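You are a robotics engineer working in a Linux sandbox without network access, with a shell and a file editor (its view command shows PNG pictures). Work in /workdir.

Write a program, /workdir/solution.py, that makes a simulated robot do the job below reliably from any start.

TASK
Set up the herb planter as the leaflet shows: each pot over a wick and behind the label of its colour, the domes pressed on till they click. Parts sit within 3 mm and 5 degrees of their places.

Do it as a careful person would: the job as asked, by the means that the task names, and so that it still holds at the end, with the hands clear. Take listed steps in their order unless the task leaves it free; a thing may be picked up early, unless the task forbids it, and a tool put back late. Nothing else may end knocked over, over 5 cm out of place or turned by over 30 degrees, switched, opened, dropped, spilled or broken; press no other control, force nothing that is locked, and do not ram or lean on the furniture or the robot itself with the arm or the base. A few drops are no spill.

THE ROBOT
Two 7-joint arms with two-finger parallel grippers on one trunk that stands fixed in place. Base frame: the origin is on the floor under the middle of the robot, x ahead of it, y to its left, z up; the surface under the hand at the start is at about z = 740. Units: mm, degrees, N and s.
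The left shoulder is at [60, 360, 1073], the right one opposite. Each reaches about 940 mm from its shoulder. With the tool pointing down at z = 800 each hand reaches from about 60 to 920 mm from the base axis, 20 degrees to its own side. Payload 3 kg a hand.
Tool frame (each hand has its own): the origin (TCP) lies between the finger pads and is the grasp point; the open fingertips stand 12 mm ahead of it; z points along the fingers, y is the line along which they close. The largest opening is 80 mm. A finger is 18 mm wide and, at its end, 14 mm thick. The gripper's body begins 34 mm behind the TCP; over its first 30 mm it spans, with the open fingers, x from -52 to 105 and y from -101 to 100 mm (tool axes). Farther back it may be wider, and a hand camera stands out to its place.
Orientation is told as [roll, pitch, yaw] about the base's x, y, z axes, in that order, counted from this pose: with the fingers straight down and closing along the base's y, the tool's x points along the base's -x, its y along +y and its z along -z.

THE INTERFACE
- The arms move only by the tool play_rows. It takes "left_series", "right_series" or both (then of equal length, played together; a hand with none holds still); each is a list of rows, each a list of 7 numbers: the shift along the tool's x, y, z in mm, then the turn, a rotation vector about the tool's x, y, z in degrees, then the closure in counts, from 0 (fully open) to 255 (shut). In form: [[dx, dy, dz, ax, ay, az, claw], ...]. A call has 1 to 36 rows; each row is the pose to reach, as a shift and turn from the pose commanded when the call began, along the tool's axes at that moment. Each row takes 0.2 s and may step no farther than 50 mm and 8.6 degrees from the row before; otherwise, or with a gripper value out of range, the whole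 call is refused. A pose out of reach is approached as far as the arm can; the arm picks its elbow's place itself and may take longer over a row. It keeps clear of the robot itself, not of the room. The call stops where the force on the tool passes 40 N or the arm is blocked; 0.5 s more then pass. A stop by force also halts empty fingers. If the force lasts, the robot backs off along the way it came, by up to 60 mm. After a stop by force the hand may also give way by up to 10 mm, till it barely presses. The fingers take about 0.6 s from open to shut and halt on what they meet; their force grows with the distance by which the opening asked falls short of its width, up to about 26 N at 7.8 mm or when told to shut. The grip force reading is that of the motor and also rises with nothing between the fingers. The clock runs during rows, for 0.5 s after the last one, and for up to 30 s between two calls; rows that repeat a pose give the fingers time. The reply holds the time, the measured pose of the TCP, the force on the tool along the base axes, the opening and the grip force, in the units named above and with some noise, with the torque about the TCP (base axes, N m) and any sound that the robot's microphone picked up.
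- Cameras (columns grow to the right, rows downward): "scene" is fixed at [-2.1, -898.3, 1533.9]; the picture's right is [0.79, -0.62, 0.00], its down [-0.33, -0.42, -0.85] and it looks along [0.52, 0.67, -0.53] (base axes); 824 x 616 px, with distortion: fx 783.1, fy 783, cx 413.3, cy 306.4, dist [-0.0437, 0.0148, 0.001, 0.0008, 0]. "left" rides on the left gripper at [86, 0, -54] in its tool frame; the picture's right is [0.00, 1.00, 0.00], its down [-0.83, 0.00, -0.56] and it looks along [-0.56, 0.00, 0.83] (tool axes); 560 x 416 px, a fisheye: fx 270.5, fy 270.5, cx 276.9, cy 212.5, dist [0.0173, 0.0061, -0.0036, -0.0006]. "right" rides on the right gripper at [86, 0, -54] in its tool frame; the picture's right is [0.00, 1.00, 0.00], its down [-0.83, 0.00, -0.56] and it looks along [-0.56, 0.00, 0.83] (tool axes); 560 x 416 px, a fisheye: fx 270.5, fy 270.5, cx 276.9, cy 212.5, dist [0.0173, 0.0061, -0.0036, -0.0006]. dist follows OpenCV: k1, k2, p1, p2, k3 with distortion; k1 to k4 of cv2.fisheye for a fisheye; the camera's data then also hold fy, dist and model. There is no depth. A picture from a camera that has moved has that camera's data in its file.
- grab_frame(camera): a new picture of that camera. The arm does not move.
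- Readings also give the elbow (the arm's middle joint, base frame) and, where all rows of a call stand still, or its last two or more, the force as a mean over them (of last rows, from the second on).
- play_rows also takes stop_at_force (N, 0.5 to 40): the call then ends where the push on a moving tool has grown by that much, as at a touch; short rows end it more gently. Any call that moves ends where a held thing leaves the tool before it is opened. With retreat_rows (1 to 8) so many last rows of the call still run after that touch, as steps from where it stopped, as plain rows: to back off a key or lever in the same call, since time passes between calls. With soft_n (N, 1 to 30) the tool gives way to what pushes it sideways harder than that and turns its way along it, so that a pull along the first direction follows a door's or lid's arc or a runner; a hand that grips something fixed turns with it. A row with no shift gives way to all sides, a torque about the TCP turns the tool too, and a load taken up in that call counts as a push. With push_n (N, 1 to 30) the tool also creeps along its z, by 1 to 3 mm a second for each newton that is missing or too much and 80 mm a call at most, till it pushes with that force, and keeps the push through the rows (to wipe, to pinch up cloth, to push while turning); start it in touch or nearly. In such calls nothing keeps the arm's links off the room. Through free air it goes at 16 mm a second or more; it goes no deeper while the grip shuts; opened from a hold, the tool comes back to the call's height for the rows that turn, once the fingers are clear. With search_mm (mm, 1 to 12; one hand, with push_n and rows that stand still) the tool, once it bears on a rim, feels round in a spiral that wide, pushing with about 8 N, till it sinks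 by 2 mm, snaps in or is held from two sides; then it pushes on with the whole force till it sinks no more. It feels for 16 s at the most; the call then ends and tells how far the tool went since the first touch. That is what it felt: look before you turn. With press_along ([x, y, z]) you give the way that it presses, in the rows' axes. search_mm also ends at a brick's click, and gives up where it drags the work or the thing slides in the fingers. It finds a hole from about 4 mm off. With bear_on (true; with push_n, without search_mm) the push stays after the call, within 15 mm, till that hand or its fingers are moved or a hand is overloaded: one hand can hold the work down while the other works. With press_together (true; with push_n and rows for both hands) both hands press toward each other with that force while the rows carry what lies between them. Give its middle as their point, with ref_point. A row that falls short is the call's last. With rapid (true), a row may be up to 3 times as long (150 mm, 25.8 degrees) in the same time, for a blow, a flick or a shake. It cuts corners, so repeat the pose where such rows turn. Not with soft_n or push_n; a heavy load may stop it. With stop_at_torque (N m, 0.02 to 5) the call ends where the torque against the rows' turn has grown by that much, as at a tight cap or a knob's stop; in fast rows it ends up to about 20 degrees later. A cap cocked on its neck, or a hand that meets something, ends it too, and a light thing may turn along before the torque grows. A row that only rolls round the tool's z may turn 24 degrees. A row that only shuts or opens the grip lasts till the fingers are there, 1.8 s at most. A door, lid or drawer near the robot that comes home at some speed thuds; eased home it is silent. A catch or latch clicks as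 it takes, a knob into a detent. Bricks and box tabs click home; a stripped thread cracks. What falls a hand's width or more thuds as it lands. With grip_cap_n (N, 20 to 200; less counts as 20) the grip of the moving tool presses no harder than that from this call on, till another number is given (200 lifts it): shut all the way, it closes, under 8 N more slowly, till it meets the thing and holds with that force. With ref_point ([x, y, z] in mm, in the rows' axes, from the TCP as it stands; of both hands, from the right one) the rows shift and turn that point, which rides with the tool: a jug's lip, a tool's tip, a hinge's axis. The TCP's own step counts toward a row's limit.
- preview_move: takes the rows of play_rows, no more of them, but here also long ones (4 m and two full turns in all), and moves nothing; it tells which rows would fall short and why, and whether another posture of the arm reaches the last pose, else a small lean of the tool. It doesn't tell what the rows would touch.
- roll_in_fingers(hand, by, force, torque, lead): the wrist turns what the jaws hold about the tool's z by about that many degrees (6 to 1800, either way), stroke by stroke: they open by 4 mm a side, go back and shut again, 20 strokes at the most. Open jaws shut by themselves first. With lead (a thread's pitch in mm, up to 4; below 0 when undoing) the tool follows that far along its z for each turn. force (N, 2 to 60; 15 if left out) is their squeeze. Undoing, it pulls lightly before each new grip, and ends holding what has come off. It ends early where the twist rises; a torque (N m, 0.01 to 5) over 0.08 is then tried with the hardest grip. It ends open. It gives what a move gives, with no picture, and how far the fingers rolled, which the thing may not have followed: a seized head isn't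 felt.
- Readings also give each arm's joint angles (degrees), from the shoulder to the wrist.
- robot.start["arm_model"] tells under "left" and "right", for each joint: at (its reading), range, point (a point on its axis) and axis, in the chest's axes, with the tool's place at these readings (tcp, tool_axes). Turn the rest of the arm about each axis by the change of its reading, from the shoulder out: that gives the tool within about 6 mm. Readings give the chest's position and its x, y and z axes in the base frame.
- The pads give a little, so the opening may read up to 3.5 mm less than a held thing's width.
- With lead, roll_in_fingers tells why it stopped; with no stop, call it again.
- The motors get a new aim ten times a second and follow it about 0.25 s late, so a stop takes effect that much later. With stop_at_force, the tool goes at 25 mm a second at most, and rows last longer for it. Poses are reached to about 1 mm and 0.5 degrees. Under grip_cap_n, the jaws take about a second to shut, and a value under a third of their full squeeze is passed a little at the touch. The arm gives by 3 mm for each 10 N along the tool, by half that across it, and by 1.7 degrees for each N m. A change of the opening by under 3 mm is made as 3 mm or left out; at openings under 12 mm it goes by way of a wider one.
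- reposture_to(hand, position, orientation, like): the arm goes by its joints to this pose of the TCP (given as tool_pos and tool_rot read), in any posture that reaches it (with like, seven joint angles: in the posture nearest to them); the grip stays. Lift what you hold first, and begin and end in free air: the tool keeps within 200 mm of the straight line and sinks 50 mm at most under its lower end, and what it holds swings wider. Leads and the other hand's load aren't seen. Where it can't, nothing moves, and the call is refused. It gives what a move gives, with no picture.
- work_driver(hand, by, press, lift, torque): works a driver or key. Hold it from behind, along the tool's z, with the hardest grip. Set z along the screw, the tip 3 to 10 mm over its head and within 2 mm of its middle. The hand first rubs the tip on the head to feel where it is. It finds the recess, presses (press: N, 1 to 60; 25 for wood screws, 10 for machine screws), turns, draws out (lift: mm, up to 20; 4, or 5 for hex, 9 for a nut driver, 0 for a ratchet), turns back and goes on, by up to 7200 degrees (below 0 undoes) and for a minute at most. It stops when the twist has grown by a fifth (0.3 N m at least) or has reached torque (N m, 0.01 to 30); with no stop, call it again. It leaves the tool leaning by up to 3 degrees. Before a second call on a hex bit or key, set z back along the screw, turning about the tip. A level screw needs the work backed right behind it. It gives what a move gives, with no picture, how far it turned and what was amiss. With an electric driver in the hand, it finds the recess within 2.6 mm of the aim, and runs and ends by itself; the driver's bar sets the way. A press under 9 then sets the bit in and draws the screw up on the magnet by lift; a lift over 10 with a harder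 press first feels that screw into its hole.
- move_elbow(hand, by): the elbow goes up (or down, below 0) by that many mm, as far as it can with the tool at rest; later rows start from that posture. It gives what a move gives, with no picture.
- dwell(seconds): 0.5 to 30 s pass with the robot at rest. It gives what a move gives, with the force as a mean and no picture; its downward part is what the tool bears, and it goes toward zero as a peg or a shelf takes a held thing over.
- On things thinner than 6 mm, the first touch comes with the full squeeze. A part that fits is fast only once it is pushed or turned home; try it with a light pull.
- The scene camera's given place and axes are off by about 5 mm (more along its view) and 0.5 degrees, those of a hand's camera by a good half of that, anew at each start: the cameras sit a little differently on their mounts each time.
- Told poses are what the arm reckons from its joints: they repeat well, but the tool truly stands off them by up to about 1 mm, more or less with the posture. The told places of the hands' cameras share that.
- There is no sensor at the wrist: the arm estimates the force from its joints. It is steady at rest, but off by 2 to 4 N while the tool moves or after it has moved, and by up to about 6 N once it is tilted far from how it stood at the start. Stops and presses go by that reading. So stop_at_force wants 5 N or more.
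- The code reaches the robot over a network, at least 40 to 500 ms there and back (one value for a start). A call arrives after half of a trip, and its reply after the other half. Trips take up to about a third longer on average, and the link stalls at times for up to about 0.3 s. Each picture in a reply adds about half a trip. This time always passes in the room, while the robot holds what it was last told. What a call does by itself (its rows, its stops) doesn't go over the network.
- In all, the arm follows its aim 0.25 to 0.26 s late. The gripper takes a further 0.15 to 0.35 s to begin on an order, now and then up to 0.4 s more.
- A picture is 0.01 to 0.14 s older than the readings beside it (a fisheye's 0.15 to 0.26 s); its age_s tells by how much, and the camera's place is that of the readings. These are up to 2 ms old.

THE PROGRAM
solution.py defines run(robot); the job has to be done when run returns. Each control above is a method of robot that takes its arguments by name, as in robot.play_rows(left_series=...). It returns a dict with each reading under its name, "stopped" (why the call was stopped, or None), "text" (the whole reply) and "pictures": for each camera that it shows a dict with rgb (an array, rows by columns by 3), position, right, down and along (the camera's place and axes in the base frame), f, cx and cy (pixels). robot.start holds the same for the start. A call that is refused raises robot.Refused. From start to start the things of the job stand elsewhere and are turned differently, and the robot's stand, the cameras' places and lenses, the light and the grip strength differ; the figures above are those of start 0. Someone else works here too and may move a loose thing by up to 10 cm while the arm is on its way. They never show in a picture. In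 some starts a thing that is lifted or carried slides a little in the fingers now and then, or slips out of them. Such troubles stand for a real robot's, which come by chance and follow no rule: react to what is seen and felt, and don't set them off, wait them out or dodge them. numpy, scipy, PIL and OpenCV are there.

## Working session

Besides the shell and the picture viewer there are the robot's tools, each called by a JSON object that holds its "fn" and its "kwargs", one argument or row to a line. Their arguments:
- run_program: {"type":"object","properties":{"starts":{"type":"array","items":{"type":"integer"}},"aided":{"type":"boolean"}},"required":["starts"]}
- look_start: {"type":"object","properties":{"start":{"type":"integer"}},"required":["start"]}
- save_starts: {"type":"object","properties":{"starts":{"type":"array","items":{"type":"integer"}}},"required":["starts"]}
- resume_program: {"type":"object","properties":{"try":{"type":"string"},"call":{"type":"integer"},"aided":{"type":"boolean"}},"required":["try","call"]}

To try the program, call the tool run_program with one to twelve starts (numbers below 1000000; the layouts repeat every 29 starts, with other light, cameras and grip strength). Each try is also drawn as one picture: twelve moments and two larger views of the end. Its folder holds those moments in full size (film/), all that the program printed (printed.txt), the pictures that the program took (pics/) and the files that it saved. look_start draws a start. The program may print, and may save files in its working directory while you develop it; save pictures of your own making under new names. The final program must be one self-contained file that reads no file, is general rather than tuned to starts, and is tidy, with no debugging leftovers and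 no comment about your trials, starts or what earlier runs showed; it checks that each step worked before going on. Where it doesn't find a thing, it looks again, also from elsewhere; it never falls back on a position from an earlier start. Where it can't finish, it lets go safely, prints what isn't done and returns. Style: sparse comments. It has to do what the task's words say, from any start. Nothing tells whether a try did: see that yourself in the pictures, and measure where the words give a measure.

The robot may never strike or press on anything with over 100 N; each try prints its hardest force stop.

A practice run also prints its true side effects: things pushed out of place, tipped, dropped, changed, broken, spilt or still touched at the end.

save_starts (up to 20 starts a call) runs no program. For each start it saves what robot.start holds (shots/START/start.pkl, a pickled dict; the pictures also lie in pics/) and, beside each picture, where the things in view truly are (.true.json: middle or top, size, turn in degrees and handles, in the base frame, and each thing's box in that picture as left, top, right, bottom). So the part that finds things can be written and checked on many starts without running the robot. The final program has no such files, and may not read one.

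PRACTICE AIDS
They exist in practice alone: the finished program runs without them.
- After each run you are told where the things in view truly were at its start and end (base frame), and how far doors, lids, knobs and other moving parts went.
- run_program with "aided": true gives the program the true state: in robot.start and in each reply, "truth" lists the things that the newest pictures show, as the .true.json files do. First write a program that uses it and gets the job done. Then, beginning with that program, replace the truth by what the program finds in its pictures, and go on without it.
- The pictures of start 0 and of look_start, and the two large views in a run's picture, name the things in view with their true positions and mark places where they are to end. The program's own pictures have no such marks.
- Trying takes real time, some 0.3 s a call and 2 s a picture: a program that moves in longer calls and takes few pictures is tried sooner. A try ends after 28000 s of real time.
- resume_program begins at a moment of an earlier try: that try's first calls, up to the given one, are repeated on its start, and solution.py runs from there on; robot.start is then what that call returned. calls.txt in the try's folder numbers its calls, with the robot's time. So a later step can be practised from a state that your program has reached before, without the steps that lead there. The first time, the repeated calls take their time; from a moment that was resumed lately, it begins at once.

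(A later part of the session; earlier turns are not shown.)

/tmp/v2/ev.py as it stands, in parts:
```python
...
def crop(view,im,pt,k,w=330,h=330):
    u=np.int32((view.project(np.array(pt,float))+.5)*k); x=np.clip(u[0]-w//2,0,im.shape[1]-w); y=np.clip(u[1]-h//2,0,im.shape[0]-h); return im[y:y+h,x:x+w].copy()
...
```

View /workdir/runs/033_start3034/film.png

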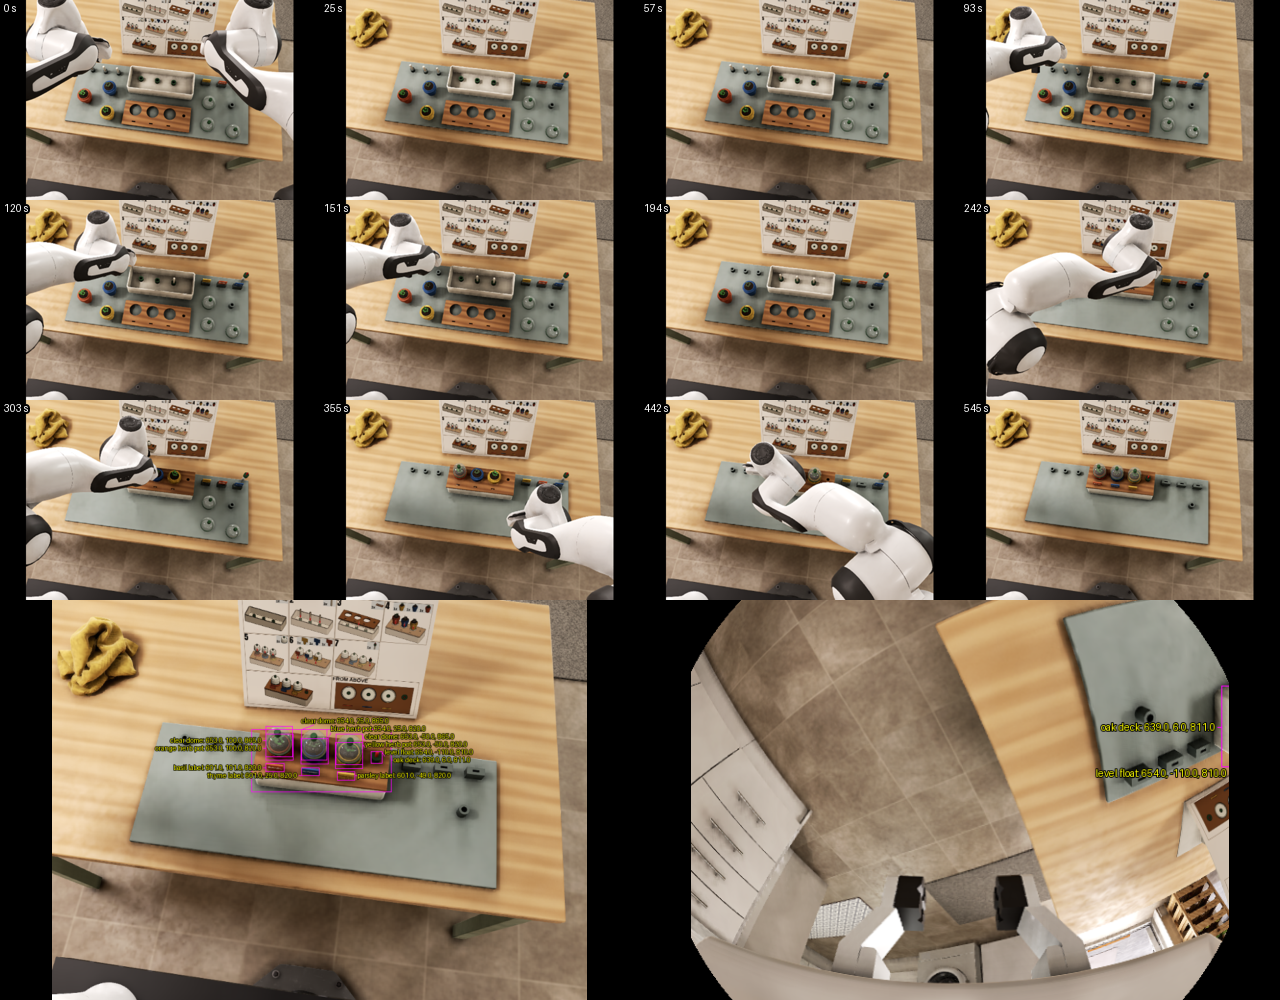

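```bash
cd /workdir; ls runs/033_start3034/pics | grep png | head -70 | tr '\n' ' '; echo; cat dev/src/35_scene.py
```

```text
000_left.png 000_right.png 000_scene.png 004_left.png 007_left.png 009_left.png 012_left.png 016_right.png 019_right.png 021_right.png 024_right.png 026_right.png 030_left.png 034_right.png 038_left.png 042_left.png 048_left.png 050_left.png 053_left.png 060_left.png 063_left.png 069_left.png 071_left.png 073_left.png 081_left.png 085_right.png 089_left.png 092_left.png 094_left.png 097_left.png 100_left.png 102_left.png 108_left.png 110_left.png 113_left.png 119_left.png 123_right.png 125_right.png 127_right.png 133_right.png 135_right.png 137_right.png 144_right.png 148_left.png 150_left.png 155_left.png 158_left.png 160_left.png 166_left.png 169_left.png 171_left.png 176_left.png 178_left.png 181_left.png 187_left.png 190_left.png 192_left.png 197_left.png 199_left.png 201_left.png 208_left.png 212_right.png 214_right.png 219_right.png 221_right.png 224_right.png 231_right.png 233_right.png 235_right.png 241_right.png 


# ---------------------------------------------------------------- knowing where things are

def gaps(points, things, table, horizon):
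    """Least distance from each set of points to each thing and to the table."""
    found = [thing.distance(points, horizon).min(-1) for thing in things]
    return np.stack(found + [np.minimum(points[..., 2].min(-1) - table, horizon)], -1)


def resting(shape, tilt, spin=0):
    """The pose of a shape that rests with that tilt on z = 0, its middle over the origin."""
    tipped = pose(lean=-tilt) @ pose(yaw=spin)
    return pose(*-carry(tipped, shape.hull.middle)[:2], -carry(tipped, shape.skin)[:, 2].min()) @ tipped


class Scene:
    def __init__(self, robot):
        self.robot = robot
        self.arms = [Arm(robot, "left"), Arm(robot, "right")]
        self.trough, self.board = Thing("trough", TROUGH), Thing("board", BOARD)
        self.leaflet, self.deck = Thing("leaflet", LEAFLET), Thing("deck", DECK)
        pots = {colour: Thing("pot", POTS[colour], colour) for colour in ROWS}
        self.parts = [*(Thing("wick", WICK) for _ in ROWS), self.deck, *pots.values(),
                      *(Thing("dome", DOME) for _ in ROWS),
                      *(Thing("label", LABELS[colour], colour) for colour in ROWS), Thing("float", FLOAT)]
        self.holders = [*(Seat("wick", self.board, pose(*at), 18) for at in WICK_HOLDERS),
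                        *(Seat("label", self.board, pose(*at, 3), 22) for at in LABEL_HOLDERS),
                        Seat("float", self.board, pose(*FLOAT_HOLDER), 25)]
        rows = list(ROWS.items())
        self.seats = [*(Seat("wick", self.trough, pose(ROW_X, y, 6), 16, c) for c, y in rows[::-1]),
                      Seat("deck", self.trough, pose(z=RIM_HEIGHT - LIP_HEIGHT), LIP_HEIGHT),
                      *(Seat("pot", self.deck, pose(ROW_X, y, DECK_HEIGHT - 42), 42, c) for c, y in rows[::-1]),
                      *(Seat("dome", pots[c], pose(z=58), 6, c) for c in ROWS),
                      *(Seat("label", self.deck, pose(SLOT_X, y, DECK_HEIGHT - 22), 22, c) for c, y in rows),
                      Seat("float", self.deck, pose(*FLOAT_AT, DECK_HEIGHT - 50), 50)]
        self.likely = set(self.holders)  # seats in which a lost part may be
        self.pressed = set()             # seats whose part was pressed home
        self.missed = set()              # seats that a part failed to reach
        self.last_seen = None            # where a part was lost

    @property
    def level(self):
        return self.board.pose[2, 3]

    @property
    def table(self):
        return self.level - BOARD_HEIGHT

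    @property
    def lost(self):
        return [part for part in self.parts if part.pose is None]

    def lose(self, part):
        self.last_seen = part.middle
        self.likely.update(seat for seat in self.seats if seat.kind == part.kind != "wick")
        part.place(None)

    def others(self, *leave):
        things = [self.board, self.trough, self.leaflet, *self.parts]
        return [thing for thing in things if thing.pose is not None and thing not in leave]

    def loose(self, *leave):
        return [part for part in self.parts if part.pose is not None and not part.seat and part not in leave]

    def occupant(self, seat):
        return next((part for part in self.parts if part.seat is seat), None)

    def look(self, arm):
        if arm.load:
            arm.load.pose = arm.pose @ arm.hold
        return View(self.robot.grab_frame(camera=arm.name)["pictures"][arm.name], arm)

    def in_sight(self, view, things, within):
        return [thing for thing in things
                if norm(thing.middle - view.camera[:3, 3]) < within and view.shows(thing, self.others(thing))]

    def fit(self, view, thing, sigma, frame=None, within=np.inf, **options):
        frame = pose(*thing.middle) if frame is None else frame
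        return adjust([view], [Guess(thing, frame, sigma, within)], self.others(thing), **options)

    def floors(self, thing):
        """The heights of the table and of the level tops on it, each with the thing that it belongs to."""
        tops = (self.board, 0), (self.trough, 5), (self.trough, RIM_HEIGHT), (self.deck, DECK_HEIGHT)
        known = self.others(thing)
        return [(self.table, None)] + [(base.pose[2, 3] + height, base) for base, height in tops if base in known]

    def borne(self, thing, floor, base):
        """Whether that floor lies bare under the thing's middle."""
        point = np.array([[*thing.middle[:2], floor]])
        covered = any(other.distance(point + 4 * UP, 9) < 0 for _, other in self.floors(thing) if other)
        return not covered and (base is None or base.shape.hull.bulk(carry(inv(base.pose), point)) < 7)

    def match_loose(self, view, thing, reach):
        """Fits a thing that stands or lies free, starting from its present pose."""
        thing.pose = settle(view, thing, self.others(thing), reach)[1]
        tilt = 1.5 if thing is self.deck else 0.1
        turn = 0.01 if thing.shape.spins and thing.upright else 8
        score = self.fit(view, thing, (5, 5, 6, tilt, tilt, turn), reaches=(5, 3, 2))
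        may_lean = thing is self.deck or thing.tilt > 2
        free, best = thing.at(thing.pose), ((score - 0.15) * may_lean, thing.pose)
        sight = free.middle - view.camera[:3, 3]
        for floor, base in self.floors(thing):
            thing.pose = pose(*sight * (floor - free.foot) / min(sight[2], -20)) @ free.pose
            if abs(floor - free.foot) < 25 and self.borne(thing, floor, base):
                score = self.fit(view, thing, (5, 5, 0.05, tilt, tilt, turn), reaches=(2.5, 1.5))
                best = (score, thing.pose) if score > best[0] else best
        score, thing.pose = best
        return score

    def match_fallen(self, view, part, views):
        """Fits a part that lies on a floor; with more views of it, also one that leans on something."""
        score, others = self.match_loose(view, part, 12), self.others(part)
        more = [other for other in views if other is not view and score > 0.2
                and norm(other.camera[:3, 3] - part.middle) < 450 and other.shows(part, others)]
        if not more:
            return score - 0.25
        guess = Guess(part, pose(*part.middle), (2, 2, 0.05, 0.1, 0.1, 3))
        score, lying = adjust([view, *more], [guess], others, reaches=(3, 1.5)), part.at(part.pose)
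        self.fit(view, part, (5, 5, 6, 10, 10, 10), reaches=(6, 3, 2))
        sight = part.middle - view.camera[:3, 3]
        part.pose = settle(more[0], part, others, 28, np.outer([1, 0], sight / norm(sight)))[1]
        guess = Guess(part, pose(*part.middle), (4, 4, 4, 10, 10, 10))
        leaning = adjust([view, *more], [guess], others, reaches=(7, 5, 3, 2, 1.5))
        sunk = -gaps(carry(part.pose, part.shape.skin), [self.board, self.trough], self.table, 1).min()
        if leaning < score + 0.06 or sunk > 5 or not view.shows(part, others):
            part.pose = lying.pose
            return score
        if angle(part.pose[2, :3], lying.pose[2, :3]) < 9 and abs(part.foot - lying.foot) < 5:
            part.pose = pose(*(part.middle - lying.middle)[:2]) @ lying.pose
            return leaning
        part.pose = raised(part.pose, max(sunk, 0))
        return leaning - 0.06

    def match_seated(self, view, thing):
        thing.pose = thing.seat.pose
        thing.pose = settle(view, thing, self.others(thing), 5)[1]
        tilt, turn = (0.5, 0.01) if thing.shape.spins else (0.2, 1)
        score = self.fit(view, thing, (1.5, 1.5, 0.1, tilt, tilt, turn), thing.pose, reaches=(2.5, 2, 1.5))
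        thing.local = pose(*coords(thing.local) * [1, 1, 0, 1, 0, 0])
        return score

    def confirm(self, view, thing):
        """Tells whether the thing is still there, and refines its pose."""
        before = thing.pose
        score = self.match_seated(view, thing) if thing.seat else self.match_loose(view, thing, 16)
        if score < thing.shape.least:
            thing.pose = before
        return score >= thing.shape.least

    def distinct(self, thing):
        """Whether the thing's pose leaves room for all that is already known."""
        core = carry(thing.pose, thing.shape.skin)
        margins = {id(thing.shape): 2, id(LEAFLET): 20}
        return all(np.mean(other.distance(core, 21) < margins.get(id(other.shape), -3)) < 0.25
                   for other in self.others(thing, self.board, thing.seat and thing.seat.base))

    def best_of(self, thing, trials):
        """Leaves the thing where the best of the trials found it, else as it was; tells whether one did."""
        best = thing.shape.least, thing.pose, thing.seat
        for score in trials:
            if score > best[0] and self.distinct(thing):
                best = score, thing.pose, thing.seat
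                if score > 0.7:
                    break
        thing.place(*best[1:])
        return best[0] > thing.shape.least

    def by_tone(self, view, part, rest, yaws):
        x, y = self.board.pose[0, 3], view.hand[1, 3]
        return sightings(view, part, rest, yaws, ((x - 330, x + 230), (y - 400, y + 400)), 10)

    def by_outline(self, view, part, rest, yaws):
        tiles = self.last_seen[:2] + list(product((-100, 0, 100), repeat=2))
        matches = [settle(view, part.at(pose(*tile, yaw=yaw) @ rest), [], 50) for tile, yaw in product(tiles, yaws)]
        return [place for _, place in sorted(matches, key=lambda match: -match[0])]

    def guesses(self, search, view, part, floor=0, tilt=0, spin=0):
        """Puts the part at one place after another where the search finds a hint of it."""
        yaws = [0] if part.shape.spins and not tilt else range(0, 360, 3 if part is self.deck else 15)
        tried = []
        for place in search(view, part, raised(resting(part.shape, tilt, spin), self.level + floor), yaws):
            part.place(place)
            fresh = all(norm(step_of(inv(other) @ place)) > 25 for other in tried)
            if len(tried) < 6 and fresh and self.distinct(part) and view.shows(part, self.others(part)):
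                tried.append(place)
                yield place

    def spot(self, view, part):
        """Seeks a part in the seats of its kind, and standing free."""
        def trials():
            for seat in self.holders + self.seats:
                if seat.kind == part.kind and seat in self.likely and self.occupant(seat) in (None, part):
                    part.place(seat.pose, seat)
                    yield self.match_seated(view, part)
            for _ in self.guesses(self.by_tone, view, part) if part.kind not in ("wick", "label") else ():
                yield (self.match_loose(view, part, 12) - 0.12) * view.shows(part, self.others(part))
        return self.best_of(part, trials())

    def spot_fallen(self, views, part):
        """Seeks a part that may have come to rest in any way, on the board or on the trough."""
        def trials():
            searches = [self.by_tone] + [self.by_outline] * (self.last_seen is not None and part is not self.deck)
            ways = [(tilt, 0) for tilt in (*part.shape.tilts, 0)] + [(90, 90)] * (part.kind == "label")
            for search, floor, view, way in product(searches, (0, RIM_HEIGHT + 4), views, ways):
                for _ in self.guesses(search, view, part, floor, *way):
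                    yield self.match_fallen(view, part, views)
        return self.best_of(part, trials())

    def spot_trough(self, view):
        def trials():
            region = (350, 1000), (-450, 450)
            starts = sightings(view, self.trough, pose(z=self.level), range(-45, 46, 3), region, 3)
            # Its sockets also match when it is taken to stand a row farther along.
            for start, along in product([self.board.pose] + starts, (0, -75, 75)):
                self.trough.pose = settle(view, self.trough.at(start @ pose(y=along)), [], 12)[1]
                yield self.fit(view, self.trough, (5, 5, 2, 0.01, 0.01, 3), reaches=(6, 3, 2))
        return self.best_of(self.trough, trials())

    def spot_leaflet(self, view):
        """Seeks the leaflet, which leans back behind the board."""
        def trials():
            starts = [self.board.pose @ pose(140, y, -BOARD_HEIGHT, yaw, -27)
                      for y in (-60, 60) for yaw in range(-21, 22, 3)]
            matches = [settle(view, self.leaflet.at(start), self.others(self.leaflet), 75) for start in starts]
            for _, self.leaflet.pose in sorted(matches, key=lambda match: -match[0])[:3]:
                foot = pose(*self.leaflet.pose[:3, 3])
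                yield self.fit(view, self.leaflet, (9, 9, 0.1, 0.01, 0.5, 3), foot, reaches=(7, 4, 2))
        return self.best_of(self.leaflet, trials())

    def balance(self, view):
        """Sets the camera's white by the trough."""
        at = view.index(view.project(carry(self.trough.pose, Box(45, 135, (59, 60)).skin(5))))
        if view.free[at].sum() > 100:
            view.arm.set_white(view.picture["rgb"][at][view.free[at]])
            view.develop()

    def calibrate(self, arm, views):
        """Finds how the camera sits on its hand from views of the trough and the deck."""
        def fit(height, reaches):
            guesses = [Guess(self.trough, self.trough.pose, (6, 6, height, 0.01, 0.01, 1))]
            if self.deck.pose is not None:
                guesses.append(Guess(self.deck, self.deck.pose, (6, 6, 2, 0.5, 0.5, 1)))
            return adjust(views, guesses, [], lens=arm, reaches=reaches) > TROUGH.least

        agree = fit(3, (7, 4, 3))
        # The table's stated height is finer than what the pictures tell, unless they clearly differ.
        excess = self.trough.pose[2, 3] - TABLE - BOARD_HEIGHT
        if abs(excess) < 6:
            self.trough.pose = raised(self.trough.pose, -excess)
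        return agree and fit(0.01, (4, 3, 2, 1.5))

    def check_hold(self, view, measured):
        """Measures how the part lies in the fingers; an earlier measurement stands unless the part has slid."""
        part = view.arm.load
        expected, sigma = part.pose, (0.7, 0.3, 0.5, 0.3, 1, 0.01 if part.shape.spins else 0.5)

        def trials():
            if measured:
                yield self.fit(view, part, [0.01] * 6, reaches=[2])
            yield self.fit(view, part, sigma, view.hand, reaches=(7, 4, 2)) - 0.15 * measured
            part.pose = settle(view, part.at(expected), self.others(part), 10, view.hand[:3, 1:3].T)[1]
            yield self.fit(view, part, sigma, view.hand, reaches=(7, 4, 2)) - 0.15
        self.best_of(part, trials())
        view.arm.hold = inv(view.hand) @ part.pose

    def sight_seat(self, view, seat, search):
        """Refines the pose of what a seat belongs to, unless the deck in the hand hides it; tells whether it did."""
        if not seat.depth or view.arm.load is self.deck:
            return False
        base, before = seat.base, seat.base.pose
        if search:
            base.pose = settle(view, base, self.others(base), 6)[1]
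        score = self.fit(view, base, (1.5, 1.5, 0.005, 0.01, 0.01, 0.05), seat.pose, 65, reaches=(5, 3, 2))
        if score < base.shape.least:
            base.pose = before
        return score >= base.shape.least

    def survey(self, view, base):
        """Finds a thing with seats anew, in case it has shifted."""
        def trials():
            base.pose = settle(view, base, self.others(base), 15)[1]
            yield self.fit(view, base, (2, 2, 0.005, 0.01, 0.01, 1), reaches=(5, 3, 2))
        self.best_of(base, trials())
```

```bash
cd /workdir; python3 - <<'E'
from PIL import Image, ImageDraw
d='runs/033_start3034/pics/'
names=['030_left','038_left','042_left','048_left','050_left','053_left','060_left','063_left','069_left','071_left','073_left','081_left','089_left','092_left','094_left','097_left','100_left','102_left','108_left','110_left','113_left','119_left','123_right','125_right']
W,H=420,312
im=Image.new('RGB',(W*4,H*6))
for k,n in enumerate(names):
    p=Image.open(d+n+'.png').convert('RGB').resize((W,H))
    ImageDraw.Draw(p).text((4,4),n,fill=(255,255,0))
    im.paste(p,((k%4)*W,(k//4)*H))
im.crop((0,0,W*4,H*3)).save('/tmp/a.png'); im.crop((0,H*3,W*4,H*6)).save('/tmp/b.png')
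E
```

```text
(no output)
```

View /tmp/a.png

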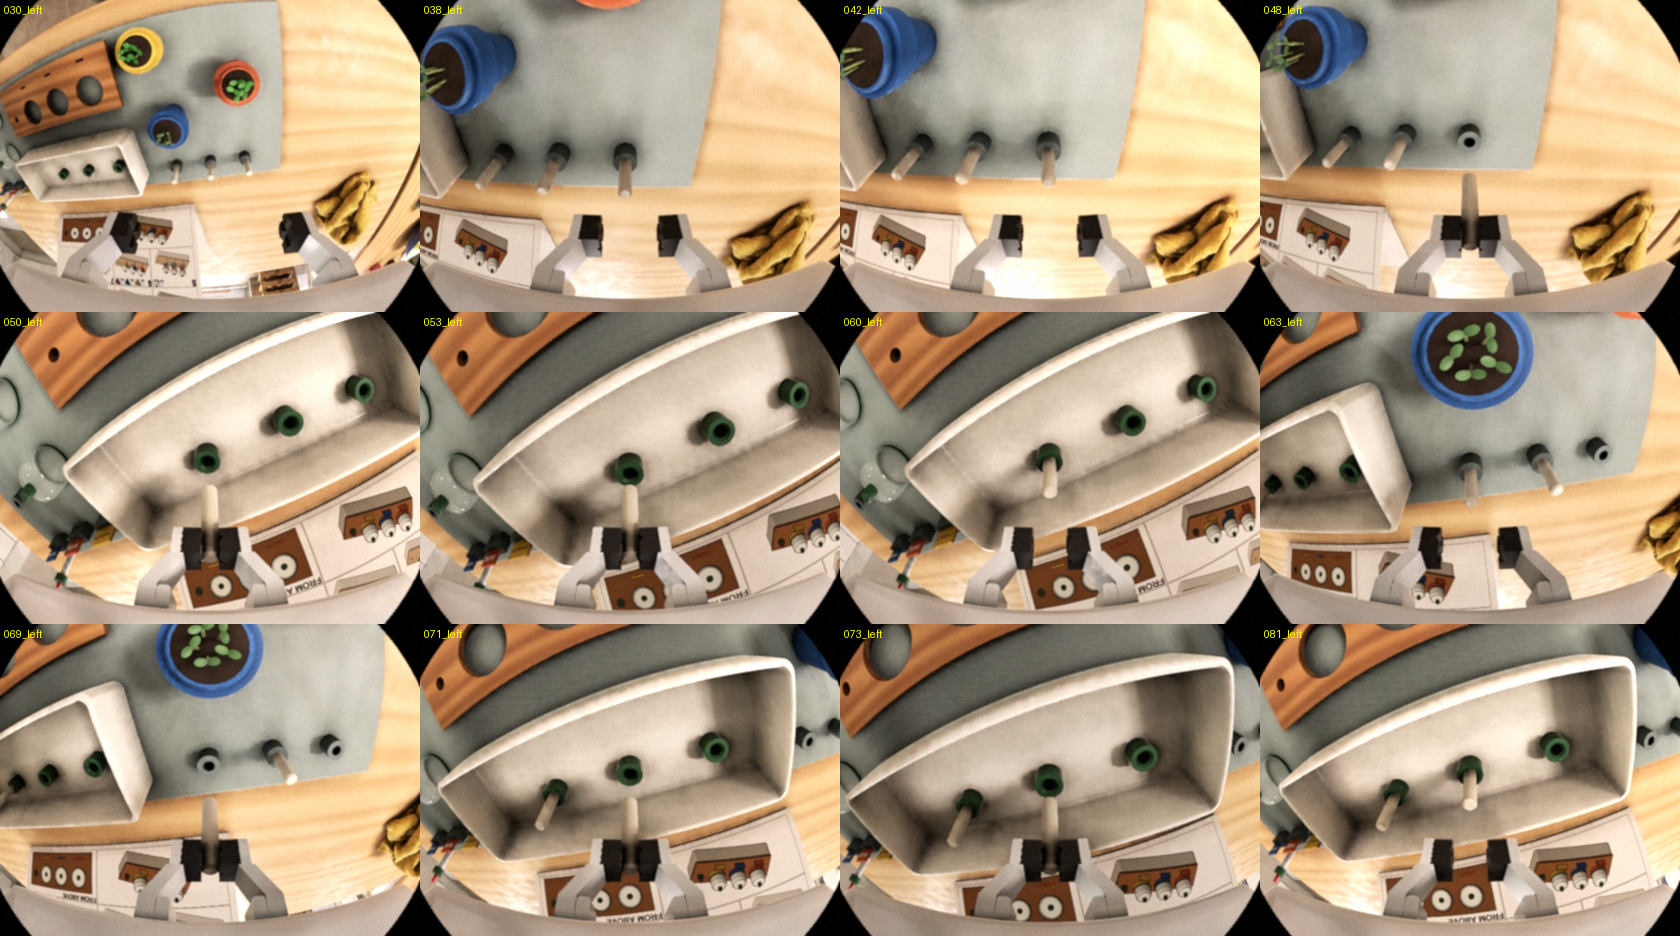

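View /tmp/b.png

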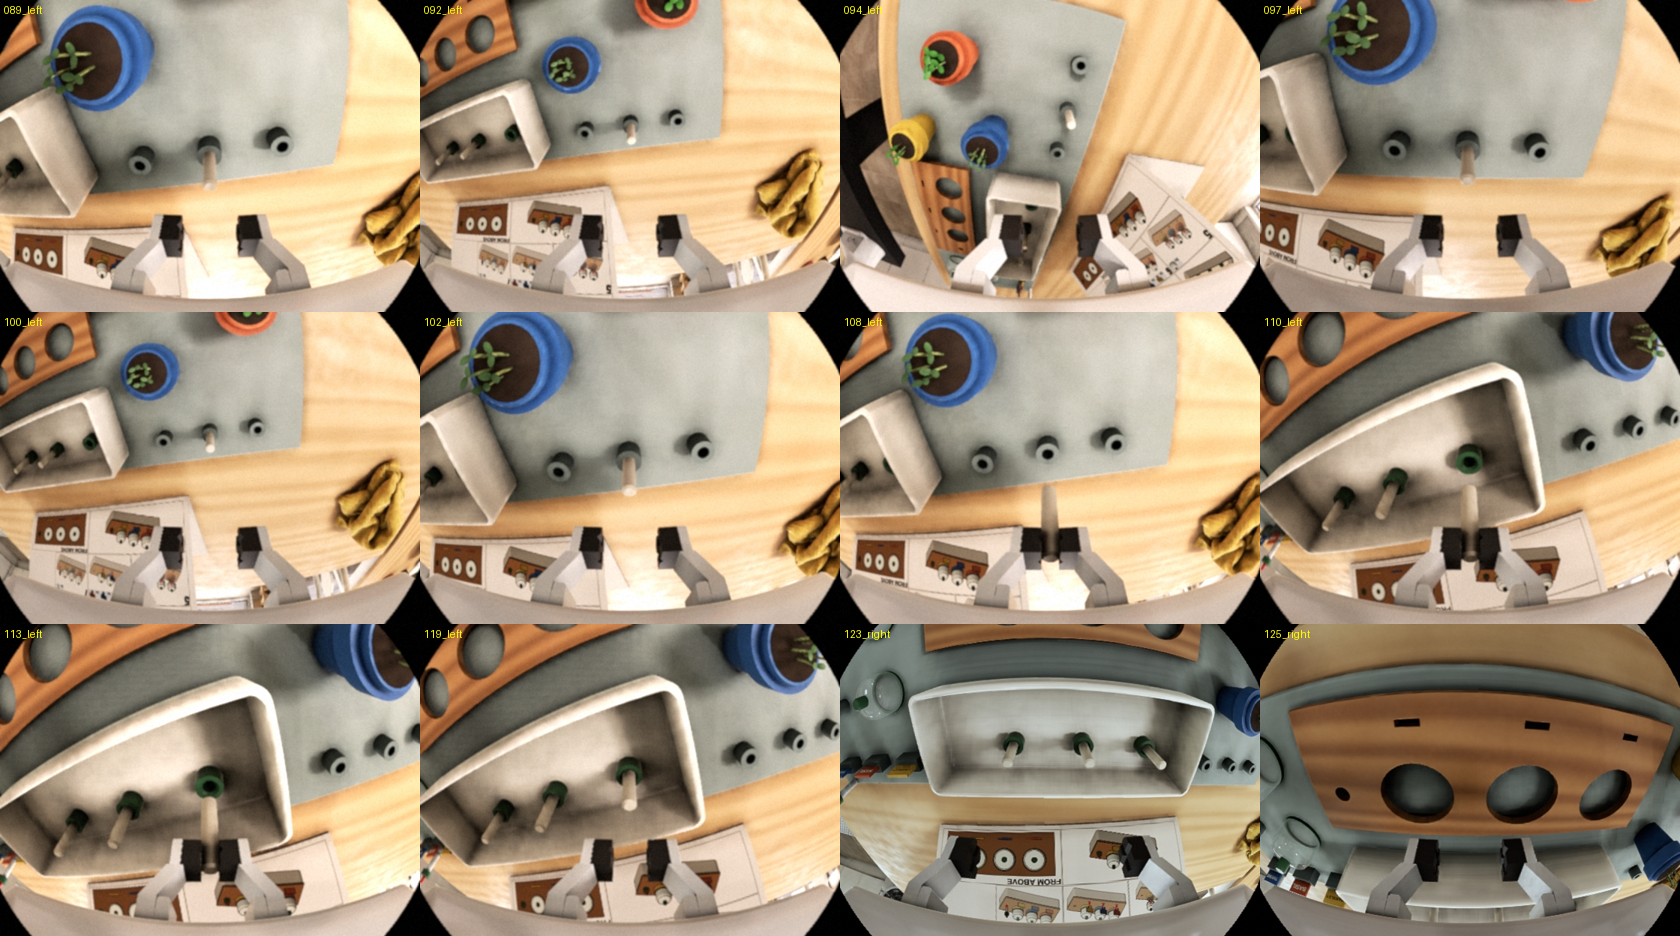

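```bash
cd /workdir; cat dev/src/20_vision.py; cat dev/x4.py
```

```text
# ---------------------------------------------------------------- seeing

# Bounds of hue and the least saturation.
HUES = {"orange": (2, 21, 0.42), "red": (-15, 14, 0.45), "yellow": (38, 62, 0.44), "blue": (207, 236, 0.4),
        "green": (95, 170, 0.2), "oak": (19, 31, 0.38)}
TONES = [*HUES, "pale", "white", "moss"]


def ramp(value, width):
    return np.clip(0.5 + value / width, 0, 1)


class View:
    """One picture of a hand's camera."""

    def __init__(self, picture, arm):
        self.arm, self.hand, self.picture = arm, arm.pose, picture
        self.told = pose(*picture["position"])
        self.told[:3, :3] = np.array([picture["right"], picture["down"], picture["along"]]).T
        self.free = self.unmasked(arm.gap)
        self.develop()

    def develop(self):
        self.rgb = self.picture["rgb"] * np.float32(self.arm.balance / 255)
        smooth = cv2.GaussianBlur(self.rgb, (0, 0), 0.8)
        self.shade = np.log(smooth + 0.08)
        hue, saturation, value = cv2.split(cv2.cvtColor(smooth, cv2.COLOR_RGB2HSV))
        tones = [ramp((high - low) / 2 - np.abs((hue - (low + high) / 2 + 180) % 360 - 180), 8)
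                 * ramp(saturation - least, least * 0.6) * ramp(value - 0.05, 0.04)
                 for low, high, least in HUES.values()]
        pale = ramp(0.27 - saturation, 0.15) * ramp(value - 0.07, 0.06)
        white = pale * ramp(smooth[..., 0] / (smooth[..., 2] + 1e-3) - 0.91, 0.12)
        dark = ramp((cv2.GaussianBlur(self.shade, (0, 0), 4) - self.shade).mean(2) - 0.03, 0.06)
        moss = np.maximum(tones[TONES.index("green")], dark * pale)  # green, or a grey line behind glass
        self.tones = np.dstack(tones + [pale, white, moss])

    @property
    def camera(self):
        return self.told @ self.arm.lens

    def project(self, points):
        p, lens = carry(inv(self.camera), points), self.picture
        radius = np.hypot(p[..., 0], p[..., 1]) + 1e-9
        theta = np.minimum(np.arctan2(radius, p[..., 2]), 1.5)
        scale = theta * np.polyval([*lens["dist"][3::-1], 1], theta ** 2) / radius
        return np.stack([lens["f"] * scale * p[..., 0] + lens["cx"], lens["fy"] * scale * p[..., 1] + lens["cy"]], -1)

    def unmasked(self, opening):
        """The pixels that show neither the hand nor the lens's border."""
        height, width = self.picture["rgb"].shape[:2]
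        rows, columns = np.indices((height, width))
        mask = np.uint8(np.hypot(columns - self.picture["cx"], rows - self.picture["cy"]) > 1.07 * self.picture["f"])
        mask[int(0.86 * height):] = mask[0] = mask[:, 0] = mask[:, -1] = 1
        for box in hand_boxes(opening)[:6]:
            corners = self.project(carry(self.hand, box.skin(50)))
            cv2.fillConvexPoly(mask, cv2.convexHull(np.int32(np.round(corners))), 1)
        return cv2.dilate(mask, np.ones((9, 9), np.uint8)) == 0

    def index(self, pixels):
        column, row = np.moveaxis(np.rint(pixels).astype(int), -1, 0)
        return row.clip(0, self.free.shape[0] - 1), column.clip(0, self.free.shape[1] - 1)

    def unhidden(self, points, things, margin=2):
        sight = self.camera[:3, 3] - points
        steps = np.arange(1.5, 150, 2.5)
        rays = points[:, None] + steps[:, None] * (sight / norm(sight, axis=1)[:, None])[:, None]
        passed = steps > norm(sight, axis=1)[:, None] - 10
        keep = self.free[self.index(self.project(points))]
        for thing in things:
            clear = thing.distance(rays[keep], 3, "glass") > np.minimum(0.08 * steps - 0.3, margin) - 0.2
            keep[keep] = (clear | passed[keep]).all(1)
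        return keep

    def shows(self, thing, others):
        """Whether most of the thing is in sight."""
        skin = carry(raised(thing.pose, 1), thing.shape.skin)
        return self.unhidden(skin[::len(skin) // 60 + 1], others).mean() > 0.6

    def edges(self, thing, others):
        """The edges that ought to show: points in the thing's frame, outward normals in the picture, tones, axes."""
        eye = carry(inv(thing.pose), self.camera[:3, 3])
        pitch = np.clip(norm(thing.shape.hull.half) / 14, 2, 4)
        found = []
        for solid in thing.shape.solids:
            if solid.tone in TONES:
                points, tangents = solid.edges(eye, pitch)
                alike = [other for other in thing.shape.solids if other is not solid and other.tone == solid.tone]
                keep = np.all([other.bulk(points) > 0.1 for other in alike] + [np.ones(len(points), bool)], 0)
                found.append((points[keep], tangents[keep], np.full((keep.sum(), 1), TONES.index(solid.tone))))
        points, tangents, tones = stacked(found)
        world = carry(thing.pose, points)
        pixels = self.project(world)
        run = self.project(carry(thing.pose, points + 0.1 * tangents)) - pixels
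        normals = run[:, ::-1] * [-1, 1] / (norm(run, axis=1)[:, None] + 1e-9)
        keep = self.unhidden(world, [thing], 0)
        keep[keep] = self.unhidden(world[keep], others)
        return points[keep], normals[keep], tones[keep, 0], np.abs(tangents[keep]).argmax(1)

    def evidence(self, pixels, normals, tones, span):
        """How much each pixel looks like an edge with the given tone inside."""
        inner, outer = self.index(pixels - span * normals), self.index(pixels + span * normals)
        contrast = norm(self.shade[inner] - self.shade[outer], axis=-1)
        match = self.tones[(*inner, tones)] * (1 - 0.6 * self.tones[(*outer, tones)])
        return contrast / (contrast + 0.2) * (0.2 + 0.8 * match) * self.free[inner]

    def measure(self, pixels, normals, tones, reach):
        """The nearest fitting edge along each normal, and a weight for it."""
        steps = np.arange(-reach - 1, reach + 1.01, 0.25)
        line = pixels[:, None] + steps[:, None] * normals[:, None]
        profile = cv2.remap(self.rgb, line.astype(np.float32), None, cv2.INTER_CUBIC)
        slope = 4 * norm(gaussian_filter1d(profile, 2.5, axis=1, order=1, mode="nearest"), axis=2)
        strength = slope / (profile.mean(2) + 0.15)
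        match = self.tones[(*self.index(line - 1.7 * normals[:, None]), tones[:, None])]
        peak = (slope > np.roll(slope, 1, 1)) & (slope >= np.roll(slope, -1, 1)) & (np.abs(steps) <= reach)
        merit = peak * strength / (strength + 0.15) * (0.25 + 0.75 * match)
        best = (merit * np.exp(-0.5 * (steps / reach) ** 2)).argmax(1).clip(1, len(steps) - 2)
        each = np.arange(len(best))
        a, b, c = (slope[each, best + k] for k in (-1, 0, 1))
        offset = steps[best] + 0.25 * np.clip(0.5 * (a - c) / np.minimum(a - 2 * b + c, -1e-9), -1, 1)
        return pixels + offset[:, None] * normals, merit[each, best]

    def flattened(self, tone, height, xs, ys):
        """The tone as it would lie on a level plane."""
        pixels = self.project(np.dstack([*np.meshgrid(xs, ys, indexing="ij"), np.full((len(xs), len(ys)), height)]))
        at = self.index(pixels)
        return np.float32(self.tones[(*at, TONES.index(tone))] * self.free[at])


def settle(view, thing, others, reach, axes=np.eye(3)[:2]):
    """Shifts the thing along two axes to where its outline matches best; returns the match and that pose."""
    points, normals, tones, _ = view.edges(thing, others)
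    if len(points) < 12:
        return 0, thing.pose
    pick = slice(None, None, len(points) // 150 + 1)
    world = carry(thing.pose, points[pick])
    pixel = np.median(norm(world - view.camera[:3, 3], axis=1)) / view.picture["f"]
    pitch = max(1.6 * pixel, reach / 18)
    steps = spread(-reach, reach, pitch)
    shifts = np.dstack(np.meshgrid(steps, steps)).reshape(-1, 2) @ axes
    span = max(2, 0.7 * pitch / pixel)
    score = view.evidence(view.project(world + shifts[:, None]), normals[pick], tones[pick], span).mean(1)
    best = (score * (1 - 0.1 * (norm(shifts, axis=1) / reach) ** 2)).argmax()
    return score[best], pose(*shifts[best]) @ thing.pose


@dataclass
class Guess:
    """A thing whose pose is open by sigma along and about the axes of frame."""
    thing: Thing
    frame: np.ndarray
    sigma: tuple
    within: float = np.inf  # only edges so near to the frame's z axis count


def adjust(views, guesses, others, lens=None, reaches=(3.5, 2, 1.5)):
    """Fits the guesses' poses, and the lens of the arm given as lens, to the edges in the views.

    Returns the poorest match, from 0 to 1, of any of the things in any view that shows it.
    """
    starts = [guess.thing.pose for guess in guesses]
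    sigma = np.concatenate([guess.sigma for guess in guesses] + [[2.5, 2.5, 4, 0.3, 0.3, 0.3]] * bool(lens) + [[0.2]])
    first_lens = lens and lens.lens

    def apply(x):
        steps = x[:-1].reshape(-1, 6)
        for guess, start, step in zip(guesses, starts, steps):
            guess.thing.pose = guess.frame @ nudge(step) @ inv(guess.frame) @ start
        if lens:
            lens.lens = first_lens @ nudge(steps[-1])

    def misses(view, thing, points, normals, found, *_):
        return ((view.project(carry(thing.pose, points)) - found) * normals).sum(1)

    def residuals(z):
        apply(z * sigma)
        errors = [(misses(*mark) + z[-1] * sigma[-1], mark[-2]) for mark in marks]
        return np.concatenate([z] + [np.sign(e) * np.sqrt(w * np.log1p((e / 0.4) ** 2)) for e, w in errors])

    def match(mark):
        """Edges of each tone and direction count alike, however many they are."""
        weights, groups = mark[-2:]
        each = np.minimum(2 * weights, 1) * np.exp(-0.5 * (misses(*mark) / 0.9) ** 2)
        return np.average(each, weights=1 / np.maximum(np.bincount(groups)[groups], 12))

    z, everything = np.zeros(len(sigma)), others + [guess.thing for guess in guesses]
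    for reach in reaches:
        marks = []
        for view, guess in product(views, guesses):
            thing = guess.thing
            edges = view.edges(thing, [other for other in everything if other is not thing])
            near = norm(carry(inv(guess.frame) @ thing.pose, edges[0])[:, :2], axis=1) < guess.within
            points, normals, tones, axes = (column[near] for column in edges)
            if len(points) >= 16:
                found, weights = view.measure(view.project(carry(thing.pose, points)), normals, tones, reach)
                marks.append((view, thing, points, normals, found, weights, 3 * tones + axes))
        z = least_squares(residuals, z, max_nfev=12, xtol=1e-3, ftol=1e-3).x
        apply(z * sigma)
    return min(map(match, marks), default=0)


def sightings(view, thing, rest, yaws, region, count):
    """Poses, out of the rest pose turned and shifted across the region, at which the thing's tones show best."""
    pitch = 2.0
    xs, ys = (np.arange(low, high, pitch) for low, high in region)
    half = int((norm(thing.shape.skin - thing.shape.hull.middle, axis=1).max() + 14) / pitch)
    cells = pitch * np.arange(-half, half + 1)
    heights = carry(rest, thing.shape.skin)[:, 2]
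    levels = np.arange(heights.min() + 0.7, heights.max(), 2.5)
    grid = carry(inv(rest), np.stack(np.meshgrid(cells, cells, levels, indexing="ij"), -1))
    solids = [solid for solid in thing.shape.solids if solid.tone != "glass"]
    tops = np.array([np.where(solid.distance(grid) < 0, levels, -np.inf).max(-1) for solid in solids])
    owner = np.where(np.isfinite(tops.max(0)), tops.argmax(0), -1)
    layers = []
    for k, solid in enumerate(solids):
        inside = owner == k
        if solid.tone in TONES and inside.sum() > 4:
            alike = np.isin(owner, [j for j, other in enumerate(solids) if other.tone == solid.tone])
            around = (cv2.dilate(np.uint8(inside), np.ones((9, 9), np.uint8)) > 0) & ~alike
            body = levels[np.nonzero(solid.distance(grid) < 0)[2]]
            height = np.median(tops[k][inside] if rest[2, 2] > 0.85 else body)
            kernel = np.float32(inside / inside.sum() - around / max(around.sum(), 1))
            layers.append((view.flattened(solid.tone, height, xs, ys), kernel))
    turns = [cv2.getRotationMatrix2D((half, half), float(yaw), 1) for yaw in yaws]
    scores = np.array([np.mean([cv2.filter2D(layer, -1, cv2.warpAffine(kernel, turn, kernel.shape))
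                                for layer, kernel in layers], 0) for turn in turns])
    found = []
    while len(found) < count and scores.max() > 0.1:
        k, i, j = np.unravel_index(scores.argmax(), scores.shape)
        found.append(pose(xs[i], ys[j], yaw=yaws[k]) @ rest)
        scores[:, max(i - 10, 0):i + 11, max(j - 10, 0):j + 11] = -1
    return found
from x3 import *
def fileview(S,path,gap=50):
    j=json.load(open(path+'.json')); j['rgb']=cv2.imread(path+'.png')[...,::-1].copy(); arm=S.arms['right' in path.split('/')[-1]]
    cam=pose(*j['position']); cam[:3,:3]=np.array([j['right'],j['down'],j['along']]).T
    p0=S.robot.start['pictures'][arm.name]; c0=pose(*p0['position']); c0[:3,:3]=np.array([p0['right'],p0['down'],p0['along']]).T
    a0=Arm(S.robot,arm.name); arm.pose=cam@inv(c0)@a0.pose; arm.gap=gap
    return View(j,arm)
if __name__=='__main__':
    S,p,seat=state(0,(770,-226),117); S.trough.pose=pose(787,-42,751,1)
    fl=S.parts[-1]; fl.place(pose(866,-383,751))
    vs=[fileview(S,f'/workdir/runs/020_start3016/pics/{n}_right') for n in (483,485,487)]
    S.balance(vs[0]); [v.develop() for v in vs]
    print(S.calibrate(S.arms[1],vs), step_of(S.arms[1].lens), coords(S.trough.pose)); print(S.spot_leaflet(vs[0]),coords(S.leaflet.pose))
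    S.lose(p); t0=time.time(); print(S.spot_fallen(vs,p),p.middle,p.pose[:3,2].round(2),p.pose[:3,0].round(2),p.foot,time.time()-t0)
    print('pickable',[(q.arm.name,q.cost,q.grip.point) for q in S.plans(p,p.pose,p.pose)],'move',next(S.moves([seat]),None) is not None,time.time()-t0)
    sh=next(S.strokes(p,seat),None); print(sh and (sh.arm.name,coords(sh.hand).round(),sh.shift.round(),sh.sink),time.time()-t0)
    pickle.dump((S.trough.pose,S.leaflet.pose,p.pose),open('x4.pkl','wb'))
```

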